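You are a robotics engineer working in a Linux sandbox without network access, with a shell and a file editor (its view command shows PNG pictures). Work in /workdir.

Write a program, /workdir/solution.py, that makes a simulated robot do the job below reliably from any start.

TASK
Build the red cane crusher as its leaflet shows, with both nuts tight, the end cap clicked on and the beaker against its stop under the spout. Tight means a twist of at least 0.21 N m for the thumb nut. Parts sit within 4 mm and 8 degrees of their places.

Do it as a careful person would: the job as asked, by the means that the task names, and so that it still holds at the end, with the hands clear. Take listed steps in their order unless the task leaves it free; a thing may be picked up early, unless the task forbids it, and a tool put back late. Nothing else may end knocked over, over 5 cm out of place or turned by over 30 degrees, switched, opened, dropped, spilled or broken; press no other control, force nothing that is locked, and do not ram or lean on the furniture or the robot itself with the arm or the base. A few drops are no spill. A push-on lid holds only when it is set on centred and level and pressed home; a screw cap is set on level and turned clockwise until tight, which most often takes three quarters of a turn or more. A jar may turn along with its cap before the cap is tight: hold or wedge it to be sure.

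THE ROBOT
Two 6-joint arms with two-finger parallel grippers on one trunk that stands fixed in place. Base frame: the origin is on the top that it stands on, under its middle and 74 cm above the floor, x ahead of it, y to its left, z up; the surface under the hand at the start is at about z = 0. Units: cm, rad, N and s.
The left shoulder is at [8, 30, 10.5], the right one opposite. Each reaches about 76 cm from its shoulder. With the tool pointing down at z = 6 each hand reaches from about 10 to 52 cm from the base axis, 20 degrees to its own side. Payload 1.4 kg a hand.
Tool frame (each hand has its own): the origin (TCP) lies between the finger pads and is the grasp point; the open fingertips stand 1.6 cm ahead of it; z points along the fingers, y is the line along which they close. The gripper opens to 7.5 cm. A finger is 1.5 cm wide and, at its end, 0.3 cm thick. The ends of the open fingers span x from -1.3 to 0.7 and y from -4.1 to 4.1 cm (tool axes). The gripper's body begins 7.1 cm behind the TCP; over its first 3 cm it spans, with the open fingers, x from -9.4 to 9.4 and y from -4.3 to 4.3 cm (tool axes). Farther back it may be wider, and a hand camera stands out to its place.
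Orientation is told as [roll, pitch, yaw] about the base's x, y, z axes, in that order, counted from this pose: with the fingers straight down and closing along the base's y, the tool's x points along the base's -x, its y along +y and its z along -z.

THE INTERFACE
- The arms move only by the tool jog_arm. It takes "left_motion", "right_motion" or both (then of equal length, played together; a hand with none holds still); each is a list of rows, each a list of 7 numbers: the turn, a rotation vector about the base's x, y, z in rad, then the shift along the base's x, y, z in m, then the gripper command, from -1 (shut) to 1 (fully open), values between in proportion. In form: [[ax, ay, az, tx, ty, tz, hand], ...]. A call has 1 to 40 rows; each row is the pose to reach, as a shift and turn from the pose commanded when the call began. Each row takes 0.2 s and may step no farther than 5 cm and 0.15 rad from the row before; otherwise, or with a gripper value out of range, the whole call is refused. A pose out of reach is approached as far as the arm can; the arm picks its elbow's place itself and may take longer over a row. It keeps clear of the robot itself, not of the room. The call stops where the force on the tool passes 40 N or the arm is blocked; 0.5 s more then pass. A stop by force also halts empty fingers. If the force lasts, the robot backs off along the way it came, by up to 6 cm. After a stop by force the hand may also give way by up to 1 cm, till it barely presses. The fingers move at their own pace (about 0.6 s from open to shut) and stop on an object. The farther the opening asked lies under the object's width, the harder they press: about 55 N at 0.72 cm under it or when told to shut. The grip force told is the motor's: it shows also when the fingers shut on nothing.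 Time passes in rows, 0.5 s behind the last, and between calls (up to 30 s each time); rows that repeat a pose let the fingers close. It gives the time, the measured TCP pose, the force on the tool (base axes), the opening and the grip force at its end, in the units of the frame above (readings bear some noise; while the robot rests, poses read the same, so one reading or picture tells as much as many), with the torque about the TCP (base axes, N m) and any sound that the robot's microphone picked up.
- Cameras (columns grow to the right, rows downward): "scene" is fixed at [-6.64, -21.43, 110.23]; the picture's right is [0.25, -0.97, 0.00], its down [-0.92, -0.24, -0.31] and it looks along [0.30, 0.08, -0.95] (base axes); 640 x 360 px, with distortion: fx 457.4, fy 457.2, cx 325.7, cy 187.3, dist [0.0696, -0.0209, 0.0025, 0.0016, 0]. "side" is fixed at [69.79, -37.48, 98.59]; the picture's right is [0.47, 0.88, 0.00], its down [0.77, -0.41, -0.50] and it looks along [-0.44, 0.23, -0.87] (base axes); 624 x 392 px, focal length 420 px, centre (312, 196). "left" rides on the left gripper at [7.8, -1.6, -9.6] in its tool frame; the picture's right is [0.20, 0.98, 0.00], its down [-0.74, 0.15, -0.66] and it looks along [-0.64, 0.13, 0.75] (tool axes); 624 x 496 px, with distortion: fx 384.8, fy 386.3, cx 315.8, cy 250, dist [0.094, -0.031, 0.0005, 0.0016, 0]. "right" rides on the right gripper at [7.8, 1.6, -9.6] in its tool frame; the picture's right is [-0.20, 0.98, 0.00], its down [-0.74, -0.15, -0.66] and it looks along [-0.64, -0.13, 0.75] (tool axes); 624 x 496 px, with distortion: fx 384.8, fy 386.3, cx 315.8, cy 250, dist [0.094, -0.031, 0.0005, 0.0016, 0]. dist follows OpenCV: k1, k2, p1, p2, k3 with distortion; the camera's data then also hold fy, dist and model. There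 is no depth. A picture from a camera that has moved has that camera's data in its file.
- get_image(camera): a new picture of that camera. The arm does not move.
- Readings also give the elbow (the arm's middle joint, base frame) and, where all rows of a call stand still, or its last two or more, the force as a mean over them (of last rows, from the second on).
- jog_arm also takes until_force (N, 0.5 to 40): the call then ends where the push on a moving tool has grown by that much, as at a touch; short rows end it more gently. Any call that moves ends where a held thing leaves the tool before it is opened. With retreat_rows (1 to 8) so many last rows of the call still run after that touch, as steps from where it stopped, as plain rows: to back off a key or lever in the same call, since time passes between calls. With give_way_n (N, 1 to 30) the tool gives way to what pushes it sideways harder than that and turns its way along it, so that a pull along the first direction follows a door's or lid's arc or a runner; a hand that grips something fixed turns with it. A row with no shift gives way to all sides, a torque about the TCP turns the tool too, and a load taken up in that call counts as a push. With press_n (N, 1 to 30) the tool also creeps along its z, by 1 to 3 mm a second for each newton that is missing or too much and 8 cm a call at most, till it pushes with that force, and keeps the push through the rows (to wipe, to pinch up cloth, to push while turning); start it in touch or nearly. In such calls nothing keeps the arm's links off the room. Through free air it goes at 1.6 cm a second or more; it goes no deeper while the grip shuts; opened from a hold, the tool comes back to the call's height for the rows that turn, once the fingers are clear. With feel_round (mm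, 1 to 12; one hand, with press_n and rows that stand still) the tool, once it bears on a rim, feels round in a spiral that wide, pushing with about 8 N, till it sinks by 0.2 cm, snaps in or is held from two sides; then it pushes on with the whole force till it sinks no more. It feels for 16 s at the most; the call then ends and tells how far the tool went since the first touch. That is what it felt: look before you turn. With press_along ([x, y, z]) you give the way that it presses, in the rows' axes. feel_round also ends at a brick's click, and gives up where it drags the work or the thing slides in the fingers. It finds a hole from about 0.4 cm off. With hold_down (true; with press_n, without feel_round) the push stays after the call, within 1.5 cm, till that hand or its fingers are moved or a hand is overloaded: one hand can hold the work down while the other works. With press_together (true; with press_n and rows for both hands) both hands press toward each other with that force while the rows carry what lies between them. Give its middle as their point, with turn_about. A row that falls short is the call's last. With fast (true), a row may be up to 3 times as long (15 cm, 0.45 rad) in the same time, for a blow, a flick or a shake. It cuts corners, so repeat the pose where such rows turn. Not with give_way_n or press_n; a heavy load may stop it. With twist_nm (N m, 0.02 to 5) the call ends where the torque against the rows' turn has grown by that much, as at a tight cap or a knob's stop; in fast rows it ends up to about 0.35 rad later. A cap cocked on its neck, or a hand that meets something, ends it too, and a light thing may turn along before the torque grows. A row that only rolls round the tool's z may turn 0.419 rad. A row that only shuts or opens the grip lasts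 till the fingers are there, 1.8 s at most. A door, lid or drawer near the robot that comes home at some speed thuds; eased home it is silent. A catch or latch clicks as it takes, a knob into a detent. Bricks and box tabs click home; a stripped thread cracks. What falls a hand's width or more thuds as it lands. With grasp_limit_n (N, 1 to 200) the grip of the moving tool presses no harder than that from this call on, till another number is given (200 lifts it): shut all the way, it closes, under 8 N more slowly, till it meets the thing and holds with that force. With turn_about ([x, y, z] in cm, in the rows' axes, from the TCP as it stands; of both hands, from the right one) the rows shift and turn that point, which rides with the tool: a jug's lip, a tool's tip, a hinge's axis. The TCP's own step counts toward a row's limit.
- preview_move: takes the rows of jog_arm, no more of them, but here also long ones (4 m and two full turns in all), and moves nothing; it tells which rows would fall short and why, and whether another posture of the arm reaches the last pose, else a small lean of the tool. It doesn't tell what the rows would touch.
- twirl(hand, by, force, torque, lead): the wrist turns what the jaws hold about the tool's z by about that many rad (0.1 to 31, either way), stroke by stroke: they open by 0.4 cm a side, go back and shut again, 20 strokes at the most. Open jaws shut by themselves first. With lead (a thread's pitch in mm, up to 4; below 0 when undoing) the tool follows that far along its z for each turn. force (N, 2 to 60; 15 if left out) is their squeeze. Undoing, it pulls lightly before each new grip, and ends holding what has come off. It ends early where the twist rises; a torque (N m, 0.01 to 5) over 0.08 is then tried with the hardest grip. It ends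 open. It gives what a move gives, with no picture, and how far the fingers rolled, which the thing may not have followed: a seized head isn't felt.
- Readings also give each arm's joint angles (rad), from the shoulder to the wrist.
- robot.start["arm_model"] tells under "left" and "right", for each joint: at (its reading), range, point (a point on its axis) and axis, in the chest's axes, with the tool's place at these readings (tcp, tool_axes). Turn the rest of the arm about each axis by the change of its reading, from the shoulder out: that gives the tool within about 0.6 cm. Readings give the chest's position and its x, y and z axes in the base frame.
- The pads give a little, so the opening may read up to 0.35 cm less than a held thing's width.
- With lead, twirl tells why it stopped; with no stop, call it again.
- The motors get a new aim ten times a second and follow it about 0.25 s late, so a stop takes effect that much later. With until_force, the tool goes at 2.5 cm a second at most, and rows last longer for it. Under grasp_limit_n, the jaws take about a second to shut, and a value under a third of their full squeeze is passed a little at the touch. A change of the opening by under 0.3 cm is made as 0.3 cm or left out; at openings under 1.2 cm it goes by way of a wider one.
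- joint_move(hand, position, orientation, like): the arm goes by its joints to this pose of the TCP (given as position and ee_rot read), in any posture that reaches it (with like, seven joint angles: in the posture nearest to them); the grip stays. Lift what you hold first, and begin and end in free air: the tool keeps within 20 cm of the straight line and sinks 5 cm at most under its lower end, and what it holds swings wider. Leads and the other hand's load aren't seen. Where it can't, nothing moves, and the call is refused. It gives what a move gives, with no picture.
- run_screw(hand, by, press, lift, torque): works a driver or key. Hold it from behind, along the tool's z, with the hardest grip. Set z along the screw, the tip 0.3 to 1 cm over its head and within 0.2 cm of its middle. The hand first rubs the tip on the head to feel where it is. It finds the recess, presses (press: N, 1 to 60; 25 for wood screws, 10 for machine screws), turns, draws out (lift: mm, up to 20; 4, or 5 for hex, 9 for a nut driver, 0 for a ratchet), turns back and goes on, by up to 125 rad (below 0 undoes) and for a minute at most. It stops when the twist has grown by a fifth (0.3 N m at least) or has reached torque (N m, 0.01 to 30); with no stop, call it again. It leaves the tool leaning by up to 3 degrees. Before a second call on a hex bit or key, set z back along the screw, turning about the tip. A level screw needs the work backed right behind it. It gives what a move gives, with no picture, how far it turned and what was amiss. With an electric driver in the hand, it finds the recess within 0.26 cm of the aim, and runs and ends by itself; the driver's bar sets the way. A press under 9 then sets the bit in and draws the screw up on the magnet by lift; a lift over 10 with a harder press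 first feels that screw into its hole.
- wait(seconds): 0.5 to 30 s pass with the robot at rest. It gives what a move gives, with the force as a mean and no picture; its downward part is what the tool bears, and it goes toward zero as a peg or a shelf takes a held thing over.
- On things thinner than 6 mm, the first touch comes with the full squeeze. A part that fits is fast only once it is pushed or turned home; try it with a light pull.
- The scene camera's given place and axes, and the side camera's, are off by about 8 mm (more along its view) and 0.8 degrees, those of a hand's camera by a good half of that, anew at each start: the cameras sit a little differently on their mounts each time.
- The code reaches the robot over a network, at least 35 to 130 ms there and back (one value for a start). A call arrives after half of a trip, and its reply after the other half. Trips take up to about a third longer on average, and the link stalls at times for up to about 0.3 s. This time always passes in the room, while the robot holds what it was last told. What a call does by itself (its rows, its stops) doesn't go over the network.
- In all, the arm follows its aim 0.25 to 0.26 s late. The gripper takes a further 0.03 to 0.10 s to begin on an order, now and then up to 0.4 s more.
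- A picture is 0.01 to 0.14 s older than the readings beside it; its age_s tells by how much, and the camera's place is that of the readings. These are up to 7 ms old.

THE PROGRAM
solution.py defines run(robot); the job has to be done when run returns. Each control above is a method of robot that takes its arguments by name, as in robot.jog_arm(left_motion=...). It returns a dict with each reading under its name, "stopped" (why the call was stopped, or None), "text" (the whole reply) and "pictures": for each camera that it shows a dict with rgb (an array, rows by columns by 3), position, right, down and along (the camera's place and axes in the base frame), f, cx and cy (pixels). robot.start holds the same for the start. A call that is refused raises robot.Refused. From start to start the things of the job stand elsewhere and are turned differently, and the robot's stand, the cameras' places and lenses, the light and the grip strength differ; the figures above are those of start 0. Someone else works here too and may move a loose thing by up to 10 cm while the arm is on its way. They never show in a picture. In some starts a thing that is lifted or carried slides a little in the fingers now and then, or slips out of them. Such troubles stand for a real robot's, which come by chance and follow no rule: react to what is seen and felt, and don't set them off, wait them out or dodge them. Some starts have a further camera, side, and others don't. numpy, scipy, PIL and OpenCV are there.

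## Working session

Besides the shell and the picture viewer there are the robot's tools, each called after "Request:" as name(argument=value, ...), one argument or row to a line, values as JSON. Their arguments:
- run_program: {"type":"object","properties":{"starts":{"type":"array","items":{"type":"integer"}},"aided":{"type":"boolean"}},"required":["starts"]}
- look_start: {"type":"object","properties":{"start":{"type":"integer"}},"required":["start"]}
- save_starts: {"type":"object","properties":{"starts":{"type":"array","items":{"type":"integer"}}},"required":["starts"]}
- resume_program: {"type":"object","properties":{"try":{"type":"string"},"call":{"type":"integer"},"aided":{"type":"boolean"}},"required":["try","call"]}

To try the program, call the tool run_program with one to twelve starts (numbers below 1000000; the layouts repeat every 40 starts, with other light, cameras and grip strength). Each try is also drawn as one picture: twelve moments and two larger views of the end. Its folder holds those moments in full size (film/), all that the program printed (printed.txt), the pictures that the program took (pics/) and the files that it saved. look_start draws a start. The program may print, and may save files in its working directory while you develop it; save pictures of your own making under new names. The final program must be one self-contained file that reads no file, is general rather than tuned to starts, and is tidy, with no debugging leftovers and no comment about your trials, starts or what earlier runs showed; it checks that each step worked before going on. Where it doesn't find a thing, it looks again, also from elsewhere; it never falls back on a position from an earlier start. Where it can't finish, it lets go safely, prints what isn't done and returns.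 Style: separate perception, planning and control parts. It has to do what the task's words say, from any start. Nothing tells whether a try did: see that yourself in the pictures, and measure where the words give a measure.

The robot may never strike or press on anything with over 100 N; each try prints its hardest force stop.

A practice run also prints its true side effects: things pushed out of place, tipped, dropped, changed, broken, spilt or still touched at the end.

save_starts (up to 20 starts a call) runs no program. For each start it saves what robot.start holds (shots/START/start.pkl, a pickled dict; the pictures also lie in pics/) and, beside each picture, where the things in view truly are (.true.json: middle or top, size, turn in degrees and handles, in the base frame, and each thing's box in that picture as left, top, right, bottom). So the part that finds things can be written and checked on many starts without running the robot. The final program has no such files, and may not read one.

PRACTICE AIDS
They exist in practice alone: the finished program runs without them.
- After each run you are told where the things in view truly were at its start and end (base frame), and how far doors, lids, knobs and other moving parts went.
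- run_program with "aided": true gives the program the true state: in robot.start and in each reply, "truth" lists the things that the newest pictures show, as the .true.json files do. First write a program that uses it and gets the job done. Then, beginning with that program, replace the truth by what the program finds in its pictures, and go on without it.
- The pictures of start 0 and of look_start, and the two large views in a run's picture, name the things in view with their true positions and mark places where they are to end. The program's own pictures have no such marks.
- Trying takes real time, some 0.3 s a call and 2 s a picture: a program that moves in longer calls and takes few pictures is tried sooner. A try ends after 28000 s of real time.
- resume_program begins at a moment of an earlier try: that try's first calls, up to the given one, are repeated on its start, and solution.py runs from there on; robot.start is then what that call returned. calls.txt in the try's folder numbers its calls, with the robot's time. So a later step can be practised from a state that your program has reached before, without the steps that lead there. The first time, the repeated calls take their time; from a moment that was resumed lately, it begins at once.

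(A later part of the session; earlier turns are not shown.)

View /workdir/tmp/a.png

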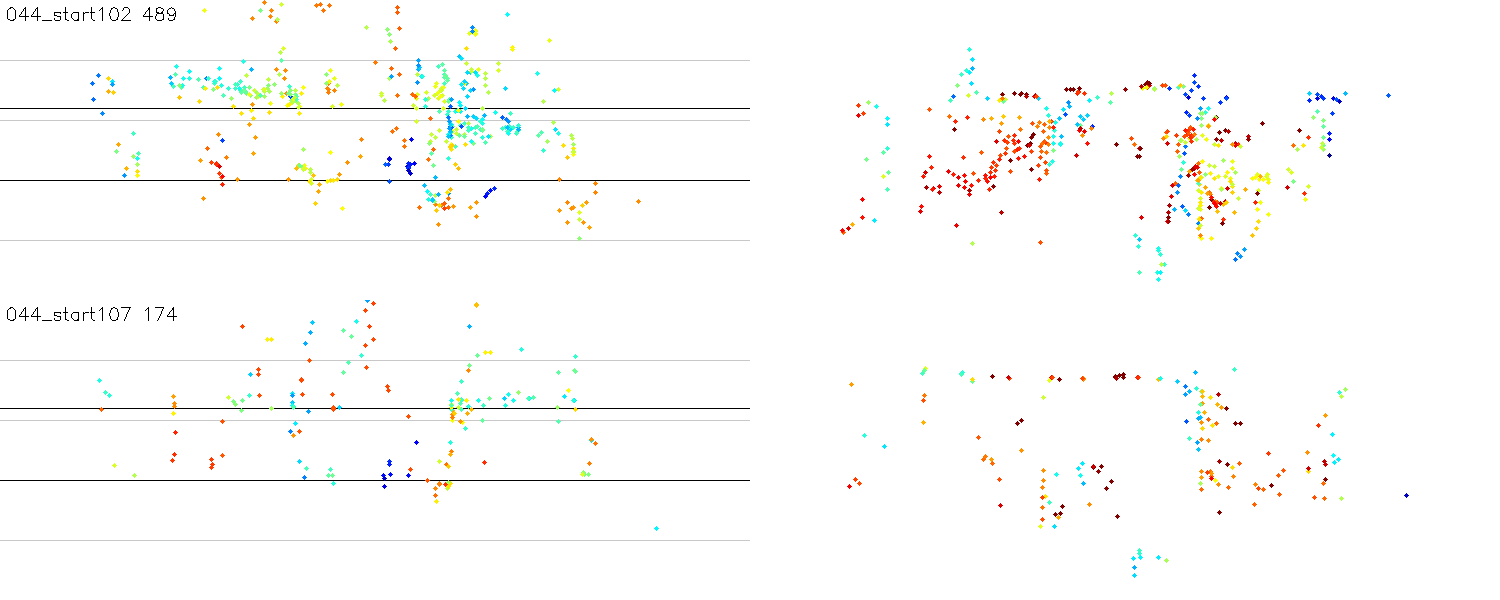

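```bash
cd /workdir && sed -n 85,128p src/c_shape.py; sed -n 231,300p src/c_shape.py; grep -n "^def refine" -A28 src/d_sight.py; grep -n "^def seek" -A25 src/d_sight.py
```

```text
    """The fingers close across `width` about a point of a part, which then lies about `depth` ahead of the TCP. Where
    `past` is given, the fingertips reach just so far past that point along the part's axis, from its top and from its
    bottom. With `slack`, the part may turn in the fingers and so be narrower by that much."""
    point: tuple
    width: float
    depth: float = 1.0
    past: tuple = None
    effort: float = 0.0
    turns: int = 24
    slack: float = 0.0


@dataclass(eq=False)
class Kind:
    """A kind of part, with its z along its axis. `signs` tell how it looks, its tints first, `rests` the tilts about
    its x in which it lies, and `fold` how often it repeats about its axis (0 if it is round). `puts` holds the tilts in
    which it may be let go on the table, each with the tilt that it then takes."""
    name: str
    shape: Shape
    signs: tuple = ()
    rests: tuple = (0,)
    fold: int = 0
    grips: tuple = ()
    puts: tuple = ((0, 0),)
    mass: float = 0.02

    def __post_init__(self):
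        rim = np.concatenate([heading(np.arange(16) * np.pi / 8) + end * Z for end in (-1, 1)])
        self.hulls = [carry(s.at, (rim if s.round else lattice(*[(-1, 1)] * 3)) * s.half) for s in self.shape.rough]
        self.corners = np.concatenate(self.hulls)
        self.balls = np.concatenate([_balls_of(solid) for solid in self.shape.rough])
        self.centre = np.average([s.at[:3, 3] for s in self.shape.rough], 0, [s.half.prod() for s in self.shape.rough])

    def resting(self, axes, middle, level):
        """The pose in which the part, so turned, stands on a level with its middle over a point."""
        origin = np.r_[middle[:2], 0] - axes @ self.shape.middle
        origin[2] = level - (self.corners @ axes[2]).min()
        return pose(origin, axes)


def _balls_of(solid):
    radius = min(solid.half.min(), 1.2)
    counts = np.ceil(2 * (solid.half - radius) / max(radius, 0.6) - 0.01).astype(int) + 1
    points = lattice(*[np.linspace(radius - half, half - radius, n) for half, n in zip(solid.half, counts)])
BEAKER = Kind("beaker", Shape([tube(2.52, 0, 0.2, smooth=True), tube(2.52, 0, 4.8, 2.37)], [tube(2.52, 0, 4.8)],
                              pitch=0.25), ("grey",), (0, 25, 90), 0,
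              [Grip((0, 0, 3.4), 5.04, 0.4), Grip((0, 0, 4.2), 5.04, 1.25, effort=4.0, turns=48)],
              ((0, 0), (20, 0), (90, 90)))
TILE = block((-14, 14), (-14, 14), (0, BOARD_TOP))
TILE_CORE = block((-13.8, 13.8), (-13.8, 13.8), (0, BOARD_TOP - 0.25))
BOARDS = {1: Shape([TILE] + [tube(1.6, BOARD_TOP, 2.9, 0.66, (9.05, y)) for y in (-8.5, 0, 8.5)], pitch=0.3),
          -1: Shape([TILE], [TILE] + [block((6.3, 13.7), (y - 0.5, y + 0.5), (1.2, 2.2)) for y in (-5, 5)], pitch=0.3)}
STAND = _stand_shape()


@dataclass(eq=False)
class Seat:
    """A part's place in the base's frame, to which it comes from the direction `out`. On its way it enters or passes
    something at each of the distances in `gates`, and it falls the last `drop` on its own. `shaft` is the seat of the
    roll over whose shaft it goes, and `droop` the angle by which it then hangs towards its x."""
    kind: Kind
    place: tuple
    gates: tuple
    drop: float = 0.0
    shaft: object = None
    out: tuple = (0, 0, 1)
    droop: float = 0.0

    def at(self, turn):
        """The pose of the seated part, turned so far about its axis."""
        return pose(self.place, rot_about(Z, turn) @ rot_about(Y, self.droop))

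    def offset(self, at):
        """How far a part's pose lies before the seat, and how far beside its way."""
        offset = at[:3, 3] - self.place
        return offset @ self.out, norm(np.cross(offset, self.out))


ROLL_SEATS = [Seat(kind, (*at, 8.3), (1.5,)) for kind, at in zip((LONG_ROLL, SHORT_ROLL, SHORT_ROLL), SOCKETS[::-1])]


def _on_shaft(kind, roll, z, gates=(), drop=0.0, droop=0.0):
    top = roll.place[2] + roll.kind.corners[:, 2].max()
    return Seat(kind, (*roll.place[:2], z), (top - z, *gates), drop, roll, droop=droop)


CRANK_SEAT = _on_shaft(CRANK, ROLL_SEATS[0], 19.9, droop=3.7 * DEG)
SEATS = ([Seat(BUSH, (*roll.place[:2], 8.1), (1.1,), 0.45) for roll in ROLL_SEATS] + ROLL_SEATS
         + [Seat(SLEEVE, (*at, TRAY_FLOOR), (STUD_TOP - TRAY_FLOOR,)) for at in STUDS]
         + [Seat(PLATE, (0, 3.2, 16.3), (6.4, 3.3, 2.3))]
         + [_on_shaft(BUSH, roll, 16.0, (1.1,), 0.45) for roll in ROLL_SEATS]
         + [Seat(NUT, (*at, PLATE_TOP + THREAD), (STUD_TOP - PLATE_TOP - THREAD,)) for at in STUDS]
         + [_on_shaft(GEAR, roll, 17.7, (1.0,) * (roll.kind is SHORT_ROLL)) for roll in ROLL_SEATS]
         + [CRANK_SEAT, _on_shaft(CAP, ROLL_SEATS[0], 21.92),
            Seat(BEAKER, (0, -5.6, BASE_TOP + 0.1), (0.9,), out=(0, -0.995, 0.1))])
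COUNTS = {seat.kind: sum(other.kind is seat.kind for other in SEATS) for seat in SEATS}
277:def refine(shape, at, pictures, screens, cov, reaches=(3, 2.5, 2)):
278-    """A shape's frame settled on pictures, with the weight of its edges and their agreement. The cameras give way as
279-    far as they are in doubt, and are put back."""
280-    frame = Frame(at, cov)
281-    priors = {each: each.at for each in [frame] + [picture.frame for picture in pictures]}
282-    for part in (reaches[:2], reaches[2:]):
283-        outlines = [Outline(picture, shape, frame, screens) for picture in pictures]
284-        settle(outlines, priors, part, keep=False)
285-    fit, weight = agreement(outlines)
286-    for picture in pictures:
287-        picture.frame.at = priors[picture.frame]
288-    return weight, fit, frame
289-
290-
262:def seek(shape, at, pictures, shifts, screens=(), bonus=None):
263-    """The shift of a pose at which a shape's edges best meet the pictures': (evidence, shifted pose). `bonus` gives
264-    further scores for the shifts in a picture."""
265-    middle, frame, total = carry(at, shape.middle), Frame(at, None), np.zeros(len(shifts))
266-    for picture in pictures:
267-        pixels = picture.project(np.r_[[middle], middle + shifts])[0]
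268-        offsets = pixels[1:] - pixels[0]
269-        step = 1 if np.abs(offsets).max() < 14 else 2
270-        reach = int(min(np.abs(offsets).max() + 2, BORDER) / step)
271-        scores, weight = Outline(picture, shape, frame, screens).scores(reach, step)
272-        scores = (cv2.dilate(scores, None) + scores) / 2 + (bonus(at, picture, reach, step) if bonus else 0)
273-        total += sample(scores, (offsets / step + reach)[None])[0] - 0.2 * weight
274-    return total.max(), shifted(at, shifts[total.argmax()])
275-
276-
277-def refine(shape, at, pictures, screens, cov, reaches=(3, 2.5, 2)):
278-    """A shape's frame settled on pictures, with the weight of its edges and their agreement. The cameras give way as
279-    far as they are in doubt, and are put back."""
280-    frame = Frame(at, cov)
281-    priors = {each: each.at for each in [frame] + [picture.frame for picture in pictures]}
282-    for part in (reaches[:2], reaches[2:]):
283-        outlines = [Outline(picture, shape, frame, screens) for picture in pictures]
284-        settle(outlines, priors, part, keep=False)
285-    fit, weight = agreement(outlines)
286-    for picture in pictures:
287-        picture.frame.at = priors[picture.frame]
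```

```bash
cd /workdir && cat > tmp/r4.py <<'E'
exec(open('/workdir/dev/lib.py').read())
import copy
log=lambda *a:None
def state(C): return ({h:C.arms[h].values.copy() for h in HANDS},C.strays.copy(),C.points.copy())
def restore(C,s):
    for h in HANDS: C.arms[h].values=s[0][h].copy()
    C.strays=s[1].copy();C.points=s[2].copy();C._place_cameras()
def zfree(S,P,parts):
    out=[]
    for p in parts:
        sc=S.screens([p]);v=best_views(P,p.middle(),2.,6,sc);at=p.frame.at;c=carry(at,p.kind.corners)[:,2].min();lv=min(S.levels(p.middle(),6 if p.kind is PLATE else 1.5),key=lambda l:abs(l-c))
        f=refine(p.kind.shape,at,v,sc,doubt([.002,.002,.05],[.6,.6,.6]),(4,3,3,2.5,2))[2];out.append(carry(f.at,p.kind.corners)[:,2].min()-lv)
    return np.array(out)
for s in sys.argv[1:]:
    run='044_start'+s;t0=time.time();P,M=final_pics(run,1,125);P=P[:45]
    C=Calibration(M,P);reball(P,M);B=Part(BASE,Frame(find_base(P),None));C.anchor([B],(20,10,5,3,3,3,3,3,3,2.5,2.5,2))
    for p in P: p.frame.cov=None
    pickle.dump(({h:M[h].values for h in HANDS},[p.frame.at for p in P],B.frame.at,C.points[C.sure]),open(f'/workdir/tmp/V{run}.pkl','wb'))
    S=Scene(B,wood_hues(P));find_fixtures(S,P,C.points[C.sure]);s0=state(C);b0=B.frame.at.copy();p0=C.points[C.sure].copy();sure=C.sure.copy()
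    boards=[Part(Kind('board',sh,fold=1),f) for sh,f in S.boards];t1=time.time()
    C.anchor([B]+boards,(5,4,3,3,2.5,2));s1=state(C);t1=time.time()-t1
    find_plain_parts(S,P,(3,60),B.frame.at[1,3]+np.array([-58,62]));level=[p for p in S.parts if p.kind is not GEAR and abs(p.frame.at[2,2])>.9999]
    z1=zfree(S,P,level);miss=[k.name for k in S.missing()]
    C.anchor([B]+level,(3,3,2.5,2,1.6));s2=state(C);z2=zfree(S,P,level)
    def dz(a,b):
        q=b[2][sure];k=(q[:,2]<25)&(q[:,0]<65)&(q[:,0]>0)&(q[:,2]>-2);d=(a[2][sure]-q)[k,2];A=np.c_[np.ones(k.sum()),q[k,0]-27,q[k,1]-B.frame.at[1,3],q[k,2]];w=np.linalg.lstsq(A,d,rcond=None)[0]
        return np.array([w[0]+31*w[2],w[0]-31*w[2],w[0]+12*w[1],w[0]-12*w[1]])
    print(s,'base-only L/R/far/near',dz(s0,s2),'boards',dz(s1,s2),len(boards),miss,'%.0f %.0f'%(t1,time.time()-t0));print('   z1 rms %.2f max %.2f  z2 rms %.2f max %.2f'%(z1.std(),np.abs(z1).max(),z2.std(),np.abs(z2).max()),flush=True)
    d=dict(v2=1,values={h:M[h].values for h in HANDS},cams=[p.frame.at for p in P],base=S.base.frame.at,wood=S.wood,boards=[(1 if len(sh.fine)>1 else -1,fr.at) for sh,fr in S.boards],stands=[fr.at for _,fr in S.stands],clutter=[(c.at,c.half,c.round) for c in S.clutter],parts=[(p.kind.name,p.frame.at) for p in S.parts])
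    pickle.dump(d,open(f'/workdir/tmp/W{run}.pkl','wb'))
E
(python3 tmp/r4.py 102 100 101 103 104 > tmp/r4a.txt 2>&1 &) ; python3 tmp/r4.py 107 105 106 108 109 > tmp/r4b.txt 2>&1; sleep 5; cat tmp/r4a.txt tmp/r4b.txt
```

```text
102 base-only L/R/far/near [ 0.3  -0.27 -0.07  0.1 ] boards [ 0.21 -0.1   0.01  0.1 ] 2 ['top plate', 'gear', 'crank'] 2 66
   z1 rms 0.28 max 0.59  z2 rms 0.11 max 0.34
100 base-only L/R/far/near [-0.    0.03 -0.04  0.06] boards [ 0.01 -0.11 -0.04 -0.05] 2 ['thumb nut', 'gear', 'crank', 'end cap', 'beaker'] 2 55
   z1 rms 0.12 max 0.37  z2 rms 0.02 max 0.06
101 base-only L/R/far/near [ 0.09  0.07 -0.    0.16] boards [0.09 0.06 0.04 0.11] 2 ['gear', 'crank'] 2 56
   z1 rms 0.08 max 0.20  z2 rms 0.05 max 0.12
103 base-only L/R/far/near [-0.15  0.13 -0.05  0.03] boards [0.03 0.05 0.02 0.06] 2 ['bush', 'long roll', 'short roll', 'crank'] 2 54
   z1 rms 0.04 max 0.12  z2 rms 0.02 max 0.04
107 base-only L/R/far/near [0.13 0.05 0.06 0.11] boards [0.05 0.08 0.06 0.07] 2 ['long roll', 'gear', 'crank'] 2 64
   z1 rms 0.05 max 0.20  z2 rms 0.03 max 0.09
105 base-only L/R/far/near [ 0.11 -0.01  0.    0.09] boards [0.07 0.01 0.04 0.04] 2 ['thumb nut', 'gear', 'crank', 'end cap'] 2 58
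   z1 rms 0.05 max 0.13  z2 rms 0.03 max 0.07
106 base-only L/R/far/near [-0.02  0.15  0.01  0.12] boards [0.12 0.11 0.07 0.16] 2 ['gear', 'crank'] 2 56
   z1 rms 0.08 max 0.18  z2 rms 0.04 max 0.11
108 base-only L/R/far/near [-0.02 -0.05 -0.08  0.01] boards [0.03 0.03 0.01 0.05] 2 ['gear', 'crank'] 2 54
   z1 rms 0.06 max 0.12  z2 rms 0.03 max 0.06
109 base-only L/R/far/near [ 0.13 -0.08  0.04  0.01] boards [ 0.05 -0.01  0.03  0.01] 2 ['bush', 'thumb nut', 'gear', 'crank'] 2 56
   z1 rms 0.10 max 0.27  z2 rms 0.05 max 0.12
```

```bash
cd /workdir && cat > tmp/r5.py <<'E'
exec(open('/workdir/tmp/r4.py').read().split("for s in sys.argv")[0])
def snapz(S,p,within):
    at=p.frame.at;corners=carry(at,p.kind.corners);lowest=corners[corners[:,2]<corners[:,2].min()+.05].mean(0)
    gap=min(corners[:,2].min()-S.levels(lowest,6. if p.kind is PLATE else 1.5,lowest[2]+within+.15),key=abs)
    return (shifted(at,-gap*Z),gap) if abs(gap)<within else (None,gap)
s=sys.argv[1];run='044_start'+s;P,M=final_pics(run,1,125);P=P[:45]
C=Calibration(M,P);reball(P,M);B=Part(BASE,Frame(find_base(P),None));C.anchor([B],(20,10,5,3,3,3,3,3,3,2.5,2.5,2))
for p in P: p.frame.cov=None
S=Scene(B,wood_hues(P));find_fixtures(S,P,C.points[C.sure]);find_plain_parts(S,P,(3,60),B.frame.at[1,3]+np.array([-58,62]))
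s0=state(C);frames=[(f,f.at.copy()) for f in [p.frame for p in S.parts]+[B.frame]+[f for _,f in S.boards]]
level=[p for p in S.parts if p.kind is not GEAR and abs(p.frame.at[2,2])>.9999]
print([(p.kind.name,p.middle().round(1)) for p in level]);print('z0',zfree(S,P,level))
def plate(tag):
    m=identify(S,P,np.array([36.7,-2.5,2.3]),[PLATE],False);print(tag,'plate',m.part.middle(),np.arccos(m.part.frame.at[2,2])/DEG,has_room(S,m.part),'z',zfree(S,P,level),'stray',np.sqrt((C.strays**2).mean(0))*[57,57,57,1,1,1],flush=True)
for tag in ('old','snap','snap wide','snap wide boards','wide twice'):
    restore(C,s0)
    for f,a in frames: f.at=a.copy()
    use=level
    if tag!='old':
        use=[]
        for p in level:
            at,gap=snapz(S,p,.6)
            if at is not None: p.frame.at=at;use.append(p)
    if 'boards' in tag: use=use+[Part(Kind('board',sh,fold=1),f) for sh,f in S.boards]
    C.anchor([B]+use,(3,3,2.5,2,1.6) if 'wide' not in tag else (6,5,4,3,3,2.5,2,1.6))
    if 'twice' in tag: C.anchor([B]+use,(4,3,3,2.5,2,1.6))
    plate(tag)
E
python3 tmp/r5.py 102
```

```text
[('thumb nut', array([16. ,  6.5,  1.9])), ('thumb nut', array([11.6, -2.2,  0.7])), ('bush', array([29.9, 53.5,  2. ])), ('bush', array([22.9, 65.6,  2. ])), ('bush', array([ 9.3, 63.7,  0.8])), ('bush', array([18.5, 47.9,  2. ])), ('bush', array([22. , 58.6,  2. ])), ('sleeve', array([29.1, -7.6,  4.9])), ('beaker', array([24.3, 50.3,  3.6])), ('sleeve', array([ 29.1, -13.4,   5.3])), ('short roll', array([16.7, 57.1,  6.8])), ('end cap', array([ 17.9, -19.8,   1.2])), ('short roll', array([32.4, 66. ,  6.8])), ('long roll', array([35.6, 58.4,  8.4]))]
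z0 [-0.2  -0.25  0.19  0.42  0.5   0.28  0.32 -0.61  0.15 -0.75  0.31 -0.7   0.12  0.15]
old plate [36.6  -2.52  2.17] 1.6270493688499112 True z [-0.09 -0.13  0.    0.12  0.35  0.08  0.1  -0.42 -0.01 -0.47  0.1  -0.31 -0.05  0.04] stray [0.07 0.12 0.13 0.1  0.05 0.03]
snap plate [36.6  -2.52  2.16] 1.838415299008107 False z [-0.09 -0.12  0.    0.13  0.35  0.08  0.11 -0.51 -0.01 -0.55  0.1  -0.33 -0.04  0.04] stray [0.07 0.12 0.13 0.11 0.05 0.05]
snap wide plate [36.66 -2.68  2.47] 0.30448798305785507 True z [-0.05 -0.01 -0.04 -0.    0.09 -0.   -0.02 -0.03 -0.06 -0.06 -0.01 -0.11 -0.1   0.03] stray [0.08 0.13 0.13 0.1  0.05 0.04]
snap wide boards plate [36.54 -2.67  2.45] 1.636859076144783 True z [-0.06 -0.08  0.02  0.07  0.12  0.03  0.04 -0.04 -0.02 -0.15  0.03 -0.19 -0.03  0.09] stray [0.1  0.14 0.14 0.1  0.06 0.05]
wide twice plate [36.77 -2.71  2.57] 0.8206665998537537 True z [-0.04  0.1  -0.03 -0.02  0.06 -0.02 -0.03  0.01 -0.03 -0.   -0.01 -0.06 -0.07  0.09] stray [0.07 0.11 0.12 0.08 0.07 0.04]
```

```bash
cd /workdir && cat > tmp/r6.py <<'E'
exec(open('/workdir/tmp/r5.py').read().split("s=sys.argv[1]")[0])
for s in sys.argv[1:]:
    run='044_start'+s;P,M=final_pics(run,1,125);P=P[:45]
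    C=Calibration(M,P);reball(P,M);B=Part(BASE,Frame(find_base(P),None));C.anchor([B],(20,10,5,3,3,3,3,3,3,2.5,2.5,2))
    for p in P: p.frame.cov=None
    S=Scene(B,wood_hues(P));find_fixtures(S,P,C.points[C.sure]);find_plain_parts(S,P,(3,60),B.frame.at[1,3]+np.array([-58,62]))
    s0=state(C);frames=[(f,f.at.copy()) for f in [p.frame for p in S.parts]+[B.frame]]
    level=[p for p in S.parts if p.kind is not GEAR and abs(p.frame.at[2,2])>.9999]
    for tag,reaches in (('old',(3,3,2.5,2,1.6)),('wide',(6,5,4,4,4,3,3,3,2.5,2,1.6)),('wider',(7,6,6,5,5,4,4,4,3,3,3,2.5,2,1.6))):
        restore(C,s0)
        for f,a in frames: f.at=a.copy()
        use=level
        if tag!='old':
            use=[]
            for p in level:
                at,gap=snapz(S,p,.6)
                if at is not None: p.frame.at=at;use.append(p)
        C.anchor([B]+use,reaches);z=zfree(S,P,level)
        fits=[refine(p.kind.shape,p.frame.at,best_views(P,p.middle(),2.,6,S.screens([p])),S.screens([p]),doubt(.002,.02),(2,2,2))[1] for p in [B]+level]
        print(s,tag,len(use),'/',len(level),'z rms %.3f max %.2f'%(np.sqrt((z**2).mean()),np.abs(z).max()),'fit %.3f %.3f'%(fits[0],np.mean(fits[1:])),'stray',(np.sqrt((C.strays**2).mean(0))*[57,57,57,1,1,1]),flush=True)
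E
(python3 tmp/r6.py 102 100 101 103 104 107 105 106 108 109 > tmp/r6.txt 2>&1 &)
cat > tmp/r7.py <<'E'
exec(open('/workdir/dev/lib.py').read())
ims=[]
for s in sys.argv[1:]:
    run='044_start'+s;d=pickle.load(open(f'/workdir/tmp/W{run}.pkl','rb'));P,M=final_pics(run,1,125);P=P[:45]
    for h in HANDS: M[h].values=d['values'][h]
    for p,c in zip(P,d['cams']): p.frame.at=c
    reball(P,M);S=unpack_scene(d);y=S.base.frame.at[1,3];chart=Chart((-16,72),(y-95,y+105),.5)
    tints,seen=overview(P,S.wood,chart,[0.],S.screens());pts=chart.points(0.);acc=np.zeros(pts.shape);w=np.zeros(pts.shape[:2])
    for p in P:
        k=p.shows(pts.reshape(-1,3)).reshape(w.shape);px=p.project(pts[k])[0].round().astype(int);ww=1/norm(pts[k]-p.eye())**4;acc[k]+=p.rgb[px[:,1],px[:,0]]*ww[:,None];w[k]+=ww
    rgb=np.ascontiguousarray((acc/(w[...,None]+1e-12)).astype(np.uint8)[...,::-1]);odd=np.dstack([np.uint8(255*np.clip(seen[0],0,1)*.4),np.uint8(255*tints['odd'][0]),np.uint8(255*tints['odd'][0])])
    for c in S.clutter[::2]:
        q=(carry(c.at,np.array([[1,1,0],[1,-1,0],[-1,-1,0],[-1,1,0]])*c.half)[:,:2]-chart.low)/.5
        for im in rgb,odd: cv2.polylines(im,[np.int32(q[:,::-1])],True,(255,255,0))
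    im=np.ascontiguousarray(np.hstack([rgb[::-1,::-1],odd[::-1,::-1]]));cv2.putText(im,f'{s} y={y:.0f}',(3,14),0,.5,(0,255,255));ims.append(im)
mont(ims,2,'/workdir/tmp/a.png',1)
E
python3 tmp/r7.py 100 101 102 103 104 105 106 107 108 109
```

```text
(no output)
```

View /workdir/tmp/a.png

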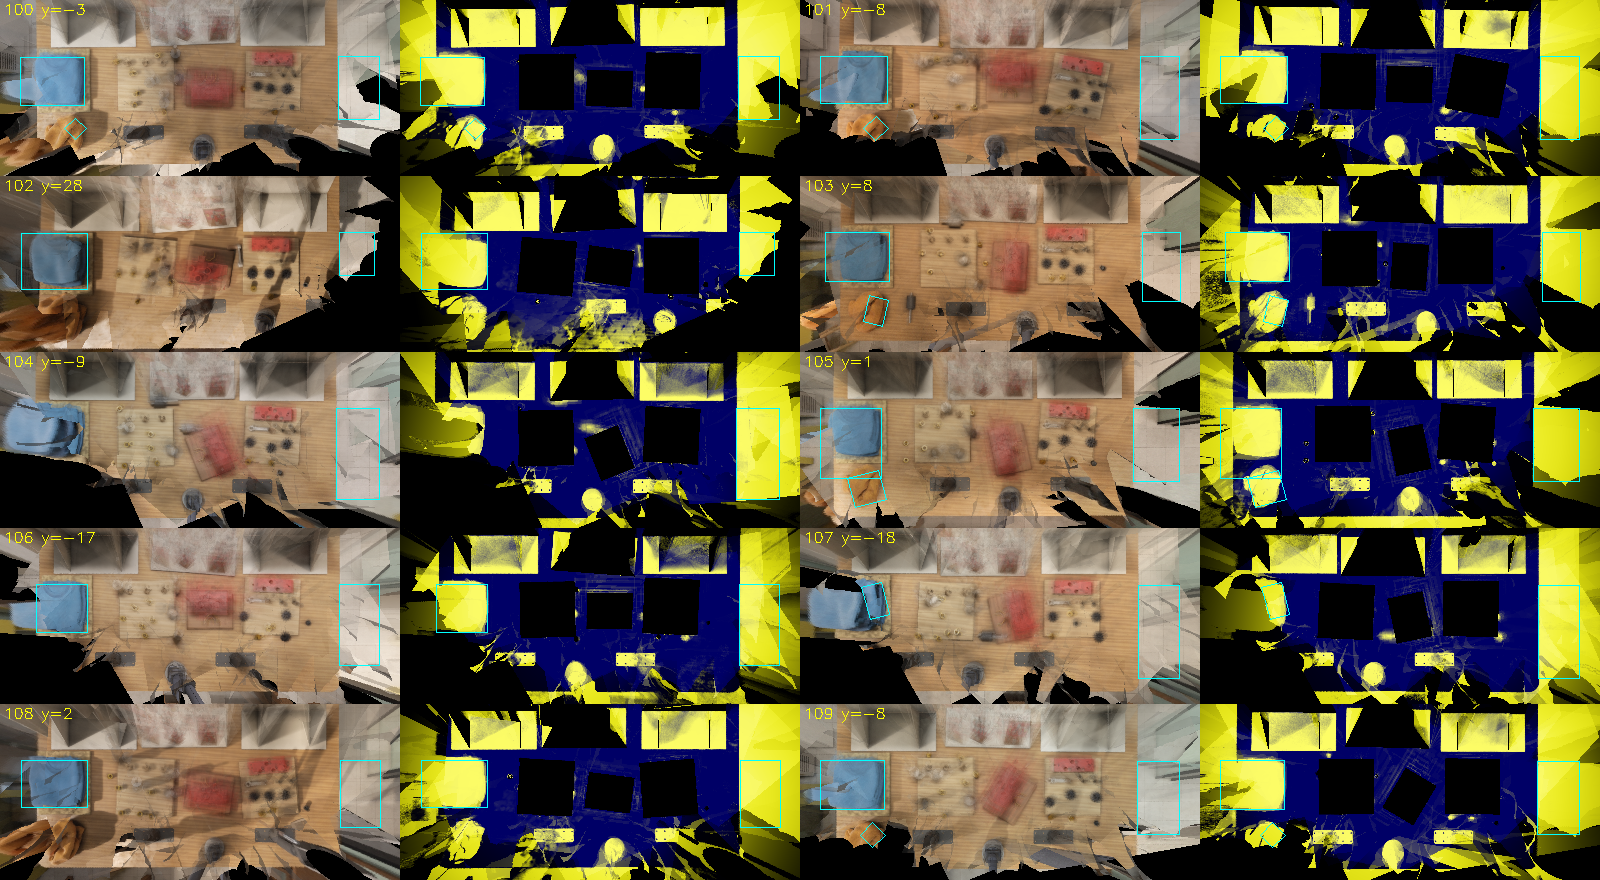

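```bash
cd /workdir && cat tmp/r6.txt; python3 dev/fp.py 044_start104 115 1900 9 0.3 10
```

```text
102 old 14 / 14 z rms 0.221 max 0.47 fit 0.592 0.664 stray [0.07 0.12 0.13 0.1  0.05 0.03]
102 wide 14 / 14 z rms 0.050 max 0.10 fit 0.595 0.702 stray [0.08 0.13 0.12 0.09 0.06 0.04]
```

View /workdir/tmp/a.png

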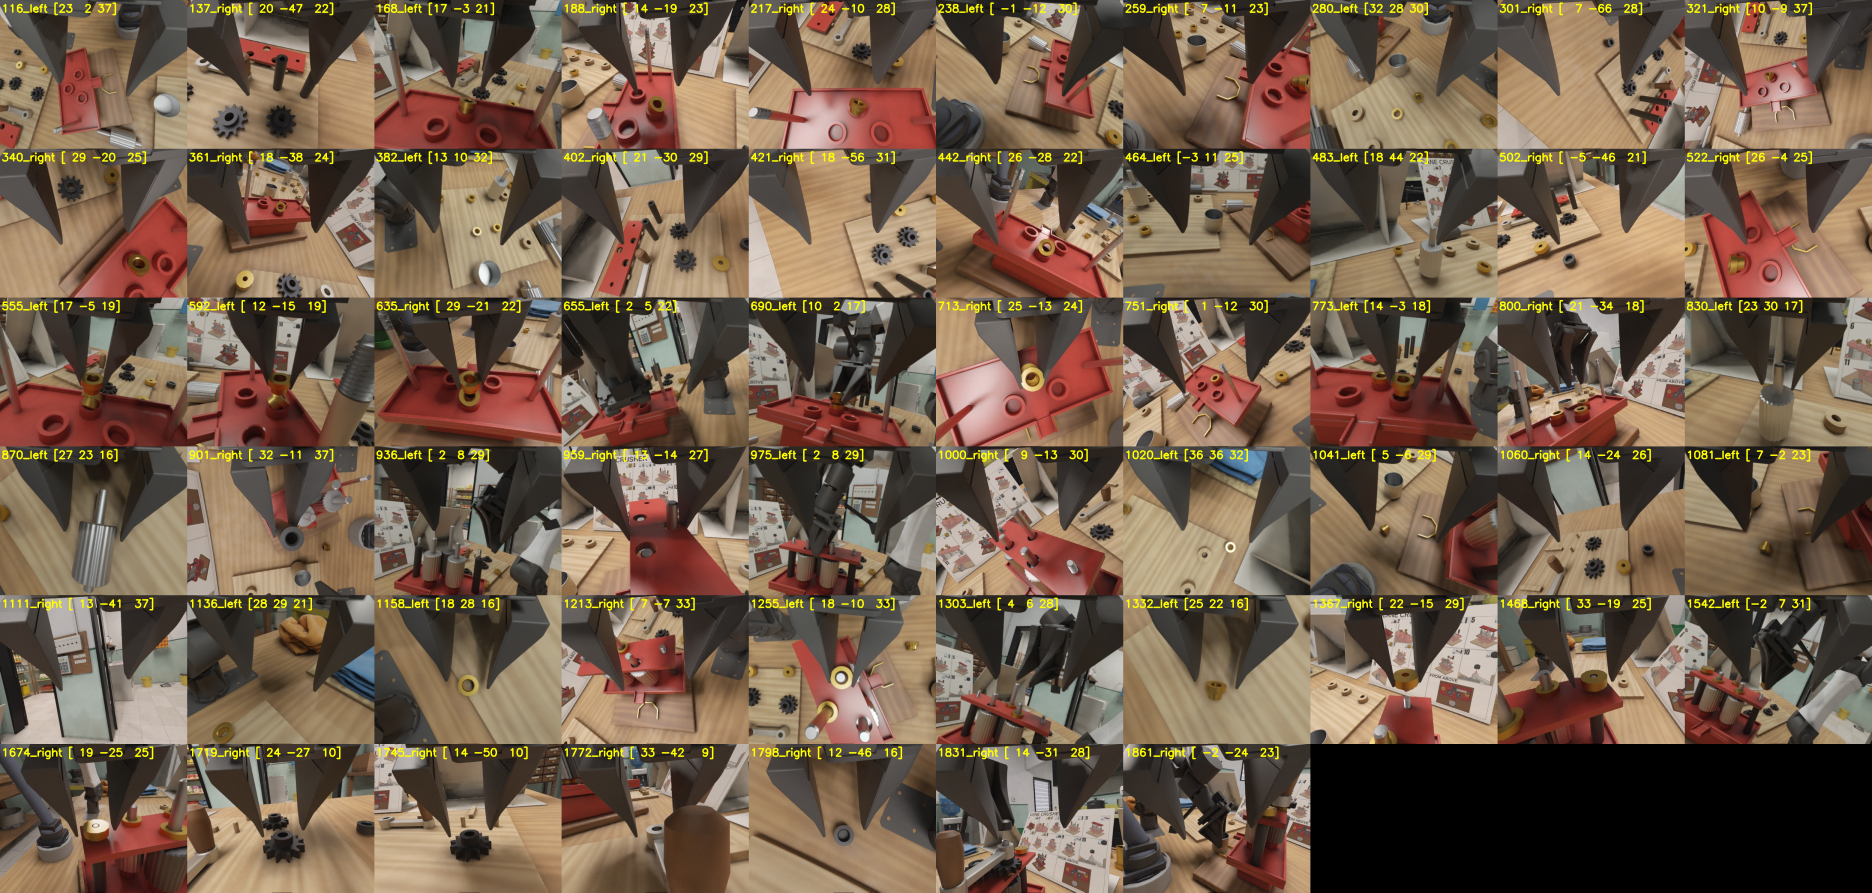

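```bash
cd /workdir && cat > dev/fz.py <<'E'
# zoomed pictures of a final run round a point of the base: dev/fz.py RUN lo hi x y z [half] [step] [cols]
exec(open('/workdir/dev/lib.py').read())
run,lo,hi=sys.argv[1],int(sys.argv[2]),int(sys.argv[3]);pt=np.array(sys.argv[4:7],float);a=sys.argv[7:]+[None]*3;half=float(a[0] or 4);step=int(a[1] or 1);cols=int(a[2] or 7)
d=pickle.load(open(f'/workdir/tmp/W{run}.pkl','rb'));M=models()
for h in HANDS: M[h].values=d['values'][h]
P,M=final_pics(run,lo,hi,M);x=carry(d['base'],pt);ims=[]
for p in [p for p in P if p.faces(x,0) and (np.abs(p.project(x)[0]-p.centre)<p.size/2).all()][::step]:
    px,dep=p.project(x);k=125/(half*p.focal[0]/dep)
    im=cv2.warpAffine((255*(p.rgb[:,:,::-1]/255.)**0.8).astype(np.uint8),np.array([[-k,0,125+k*px[0]],[0,-k,125+k*px[1]]]),(250,250),flags=cv2.INTER_CUBIC);cv2.putText(im,f'{p.n}{p.hand[0]}',(3,16),0,.6,(0,255,255),2);ims.append(im)
mont(ims,cols,'/workdir/tmp/a.png',1)
E
python3 dev/fz.py 044_start104 140 262 0 4.85 9.6 3.5; awk '$1>=130 && $1<=175' runs/044_start104/calls.txt | awk '{printf "%s:%s:%s ", $1,$2,substr($4,1,3)}'; ls runs/044_start104/pics | grep png | sort -n | awk -F_ '$1>135 && $1<200' | tr '\n' ' '
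```

```text
130:324.3:jog 131:331.6:jog 132:333.3:jog 133:334.2:get 134:336.5:jog 135:337.3:jog 136:338.0:jog 137:339.0:jog 138:340.4:jog 139:342.3:jog 140:342.3:get 141:342.4:get 142:351.1:jog 143:355.6:jog 144:355.7:get 145:362.9:jog 146:363.0:get 147:369.3:jog 148:369.3:get 149:373.6:jog 150:373.7:get 151:378.1:jog 152:378.1:get 153:383.3:jog 154:383.4:get 155:390.2:jog 156:390.3:get 157:395.9:jog 158:396.0:get 159:397.4:jog 160:397.4:get 161:398.4:jog 162:399.8:jog 163:400.7:jog 164:400.8:get 165:403.6:jog 166:404.8:jog 167:406.2:jog 168:413.2:jog 169:413.2:get 170:413.4:get 171:415.5:jog 172:416.3:jog 173:417.1:jog 174:418.0:jog 175:419.4:jog 137_right.png 140_right.png 142_right.png 144_right.png 147_right.png 149_left.png 151_left.png 155_left.png 160_left.png 168_left.png 169_right.png 172_right.png 175_right.png 177_right.png 179_right.png 181_right.png 184_right.png 186_right.png 188_right.png 190_right.png 194_right.png 
```

View /workdir/tmp/a.png

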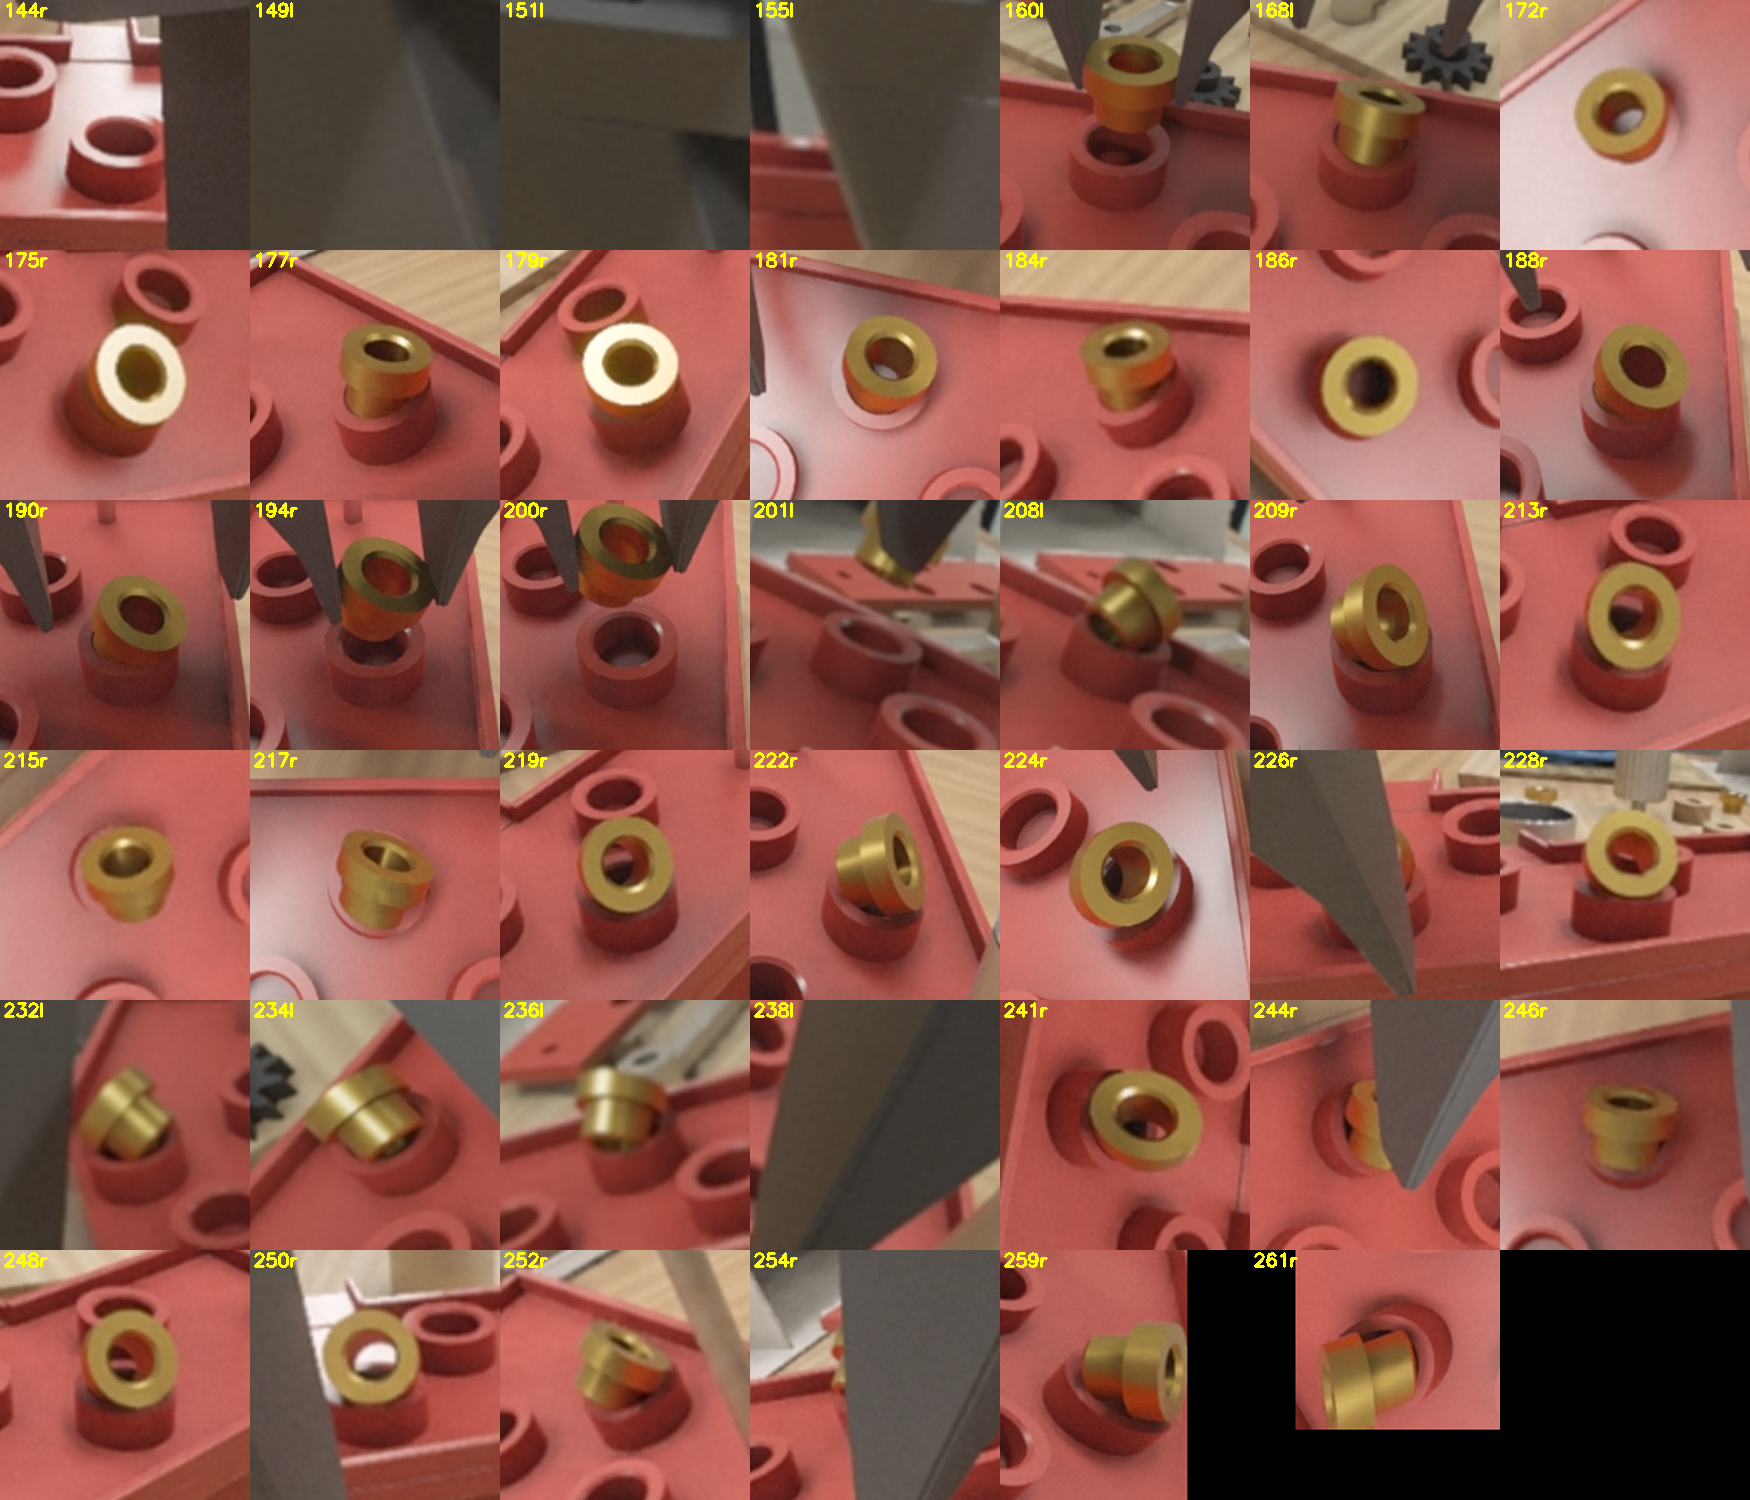

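```bash
cd /workdir && cat src/g_track.py; python3 dev/fp.py 044_start109 115 1900 9 0.3 10
```

```text
# ======================================================================================================================
# Perception: following the work
# ======================================================================================================================

def find_nearby(part, picture, screens, span, lying):
    """How well a picture shows a part, lying or in the air, within a span of its place, and its frame there."""
    shape, at, picture.frame.cov = part.kind.shape, part.frame.world(), None
    flat = lying and abs(at[2, 2]) > 0.997
    cov = doubt(np.array([1, 1, 5] if flat else [4, 4, 5]) * DEG, (0.4, 0.4, 0.15 if lying else 0.4))
    plane = np.eye(3) if lying else picture.frame.at[:3, :3]

    def settled(start, within):
        steps = np.arange(-within, within + 0.01, 0.06)
        start = seek(shape, start, [picture], lattice(steps, steps, [0]) @ plane.T, screens)[1]
        return refine(shape, start, [picture], screens, cov, (3, 3, 3, 2.5, 2, 1.6))[1:]

    best = settled(at, span)
    if best[0] < 0.6 and part.kind is GEAR:
        best = max([best] + [settled(at @ spin(turn * DEG), span) for turn in (-10, 10)], key=lambda found: found[0])
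    if best[0] < (0.45 if lying else 0.7) and shape.size > 4:
        for shift in lattice(*[(-0.55, 0, 0.55)] * 3) * span * [1, 1, 0.4 if lying else 1]:
            fit, frame = settled(shifted(at, shift), 0.18)
            best = (fit, frame) if fit > best[0] + 0.05 else best
    return best


def call_roll(scene, picture):
    """Notes for each big loose part in plain view whether a picture shows it in its place."""
    shifts = lattice(*[np.arange(-0.6, 0.61, 0.1)] * 2, [0])
    for part in scene.parts:
        shape, screens = part.kind.shape, scene.screens([part])
        near = norm(picture.eye() - part.middle()) < 45 and picture.faces(part.middle())
        if near and not part.seat and shape.size > 3 and Outline(picture, shape, part.frame, screens).share > 0.6:
            at = seek(shape, part.frame.world(), [picture], shifts, screens)[1]
            fit, weight = agreement([Outline(picture, shape, Frame(at, None), screens)])
            part.absences = 0 if fit > 0.35 else part.absences + (fit < 0.2 and weight > 15)


def find_in_hand(part, pictures, mount, screens=()):
    """Fits a held part's pose to pictures, the first of which is its own hand's; it may have slid and swung between the
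    pads. Tells how well it then agrees with them."""
    shape, before, pads = part.kind.shape, part.frame.at, inverse(mount)
    part.frame.parent, camera = pictures[0].frame, pictures[0].frame.at
    kept = [picture.frame.cov for picture in pictures]
    for picture in pictures:
        picture.frame.cov = None

    def settled(start, reaches):
        part.frame.at = start
        for some in (reaches, (2.5, 2, 1.6)):
            outlines = [Outline(picture, shape, part.frame, screens) for picture in pictures]
            settle(outlines, {part.frame: start}, some, keep=False)
        return agreement(outlines)[0], part.frame.at

    fit, at = settled(before, (2.5,))
    if fit < 0.75:
        fit, at = max((fit + 0.05, at), settled(before, (6, 3, 3)), key=lambda found: found[0])
    if fit < 0.6:
        steps = np.arange(-1.0, 1.01, 0.1)
        shifts = lattice(steps, [0], steps) @ (camera @ pads)[:3, :3].T
        swings = turn_about(carry(pads, 0.7 * Z), rot_about(pads[:3, 1], np.arange(-45, 46, 3) * DEG))
        found = [seek(shape, camera @ swing @ before, pictures, shifts, screens) for swing in swings]
        for _, start in sorted(found, key=lambda each: -each[0])[:4]:
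            other_fit, other = settled(inverse(camera) @ start, (3, 3))
            if other_fit > max(fit + 0.1, 0.5):
                fit, at = other_fit, other
    part.frame.at = at
    for picture, cov in zip(pictures, kept):
        picture.frame.cov = cov
    log("hold", round(fit, 2), step_between(mount @ before, mount @ at) * [57, 57, 57, 1, 1, 1], len(pictures))
    return fit


def find_crusher(scene, pictures, held=None):
    """Settles the cameras, the crusher with its parts and a held part on pictures. Tells for each part how well it
    agrees with them, and how much of its edges they show; for the base, it tells that of the whole crusher."""
    scene.base.frame.cov = doubt(np.array([0.02, 0.02, 0.3]) * DEG, (0.1, 0.1, 0.01))
    crusher, loose = [scene.base] + [part for part in scene.parts if part.seat], [held] if held else []
    priors = {each.frame: each.frame.at for each in pictures + crusher + loose}
    for picture in pictures:
        picture.frame.cov = doubt(0.5 * DEG, 0.2)

    def outlines_of(thing):
        screens = scene.screens([thing]) + [s for part in loose if part is not thing for s in part.screens()]
        return [Outline(picture, thing.kind.shape, thing.frame, screens) for picture in pictures]

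    whole = [base.take_in(parts) for base, *parts in zip(*map(outlines_of, crusher))]
    settle(whole + sum(map(outlines_of, loose), []), priors, (14, 5), keep=False)
    outlines = {thing: outlines_of(thing) for thing in crusher + loose}
    settle(sum(outlines.values(), []), priors, (5, 3, 3, 2.5, 2, 1.6), keep=False)
    found = {thing: agreement(each) for thing, each in outlines.items()}
    found[scene.base] = agreement(sum((outlines[thing] for thing in crusher), []))
    log("measure", *[f"{p.hand[0]} %.2f/%d" % agreement([outlines[t][k] for t in crusher]) for k, p in enumerate(pictures)], *[f"held {o.picture.hand[0]} %.2f/%d" % agreement([o]) for t in loose for o in outlines[t]], "bias", *[step_between(priors[p.frame], p.frame.at) * [57, 57, 57, 1, 1, 1] for p in pictures])
    snap(sum(outlines.values(), []), (crusher + loose)[-1])
    return found


def find_turn(scene, part, pictures):
    """Finds how far a seated part is turned about its axis."""
    screens = scene.screens([part])

    def evidence(turn):
        frame = Frame(part.seat.at(turn), None, scene.base.frame)
        found = [Outline(picture, part.kind.shape, frame, screens).scores(3) for picture in pictures]
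        return sum(scores.max() - 0.25 * weight for scores, weight in found)

    turns = yaw_of(part.frame.at) + np.arange(0, 360 / part.kind.fold, 1.5) * DEG
    part.frame.at = part.seat.at(max(turns, key=evidence))


def brass_on(scene, bush, picture):
    """The share of a bush's flange that a picture shows in the tint of brass."""
    ring = carry(bush.frame.world(), 1.02 * heading(np.arange(24) * np.pi / 12) + 1.7 * Z)
    seen = ring[picture.shows(ring) & unhidden(ring, picture.eye(), scene.screens([bush]))]
    columns, rows = np.round(picture.project(seen)[0]).astype(int).T
    return tints_of(picture, scene.wood)[TINTS.index("brass"), rows, columns].sum() / (255 * len(ring))


def find_in_seat(scene, part, pictures, least=0.42):
    """The pose, in the base's frame, in which pictures show a part in or before its seat; None if they do not."""
    shape, base, screens = part.kind.shape, scene.base.frame, scene.screens([part])
    turned = [other for other, (fit, weight) in find_crusher(scene, pictures).items()
              if fit < {CRANK: 0.7, GEAR: 0.6}.get(other.kind, -np.inf) and weight > 30]
    for other in turned:
        find_turn(scene, other, pictures)
    if turned:
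        find_crusher(scene, pictures)
    for picture in pictures:
        picture.frame.cov = doubt(0.05 * DEG, 0.02)
    shifts = np.outer(np.arange(-0.3, 1.8, 0.05), base.at[:3, :3] @ part.seat.out)

    def settled(start):
        start = seek(shape, start, pictures, shifts, screens)[1]
        return refine(shape, start, pictures, screens, doubt(3 * DEG, 0.2), (3, 3, 2.5, 2))

    found = [settled(part.frame.world())]
    if found[0][1] < 0.6 and part.kind is PLATE:
        found += [settled(base.at @ pose(part.seat.place, rot_about(Y, tilt * DEG))) for tilt in np.linspace(-9, 9, 13)]
    weight, fit, frame = max(found, key=lambda each: each[1])
    at = inverse(base.at) @ frame.at
    log("VERIFY", part.kind.name, fit, weight, at[:3, 3] - part.seat.place, at[:2, 2] / DEG, yaw_of(at) / DEG)
    doubtful = part.kind is BUSH and (fit < 0.62 or weight < 60)
    if doubtful and all(brass_on(scene, part, picture) < 0.1 for picture in pictures):
        return None
    return at if fit > least and weight > 20 else None


def sits_well(seat, at):
    """Whether a part in a pose, told in the base's frame, sits in a seat."""
    along, across = seat.offset(at)
    if seat.kind is PLATE:
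        along += abs(STUDS[0][0] * at[2, 0]) - 0.15
    return along < 0.33 and across < 0.33 and at[2, 2] > np.cos(6.5 * DEG)


def find_base_again(scene, pictures):
    """Finds the base, if it was moved, in pictures from high up."""
    starts, level = [scene.base.frame.at], doubt([1e-4, 1e-4, 0.1], [2, 2, 0.01])
    with contextlib.suppress(Trouble):
        starts.append(find_base(pictures))
    found = [refine(BASE.shape, start, pictures, (), level, (20, 20, 10, 5, 3, 3, 3, 2.5, 2))
             for start in starts]
    _, fit, frame = max(found, key=lambda each: each[1])
    log("BASE", [each[1] for each in found], step_between(scene.base.frame.at, frame.at) * [57, 57, 57, 1, 1, 1])
    if fit > 0.35:
        scene.base.frame.at = frame.at
```

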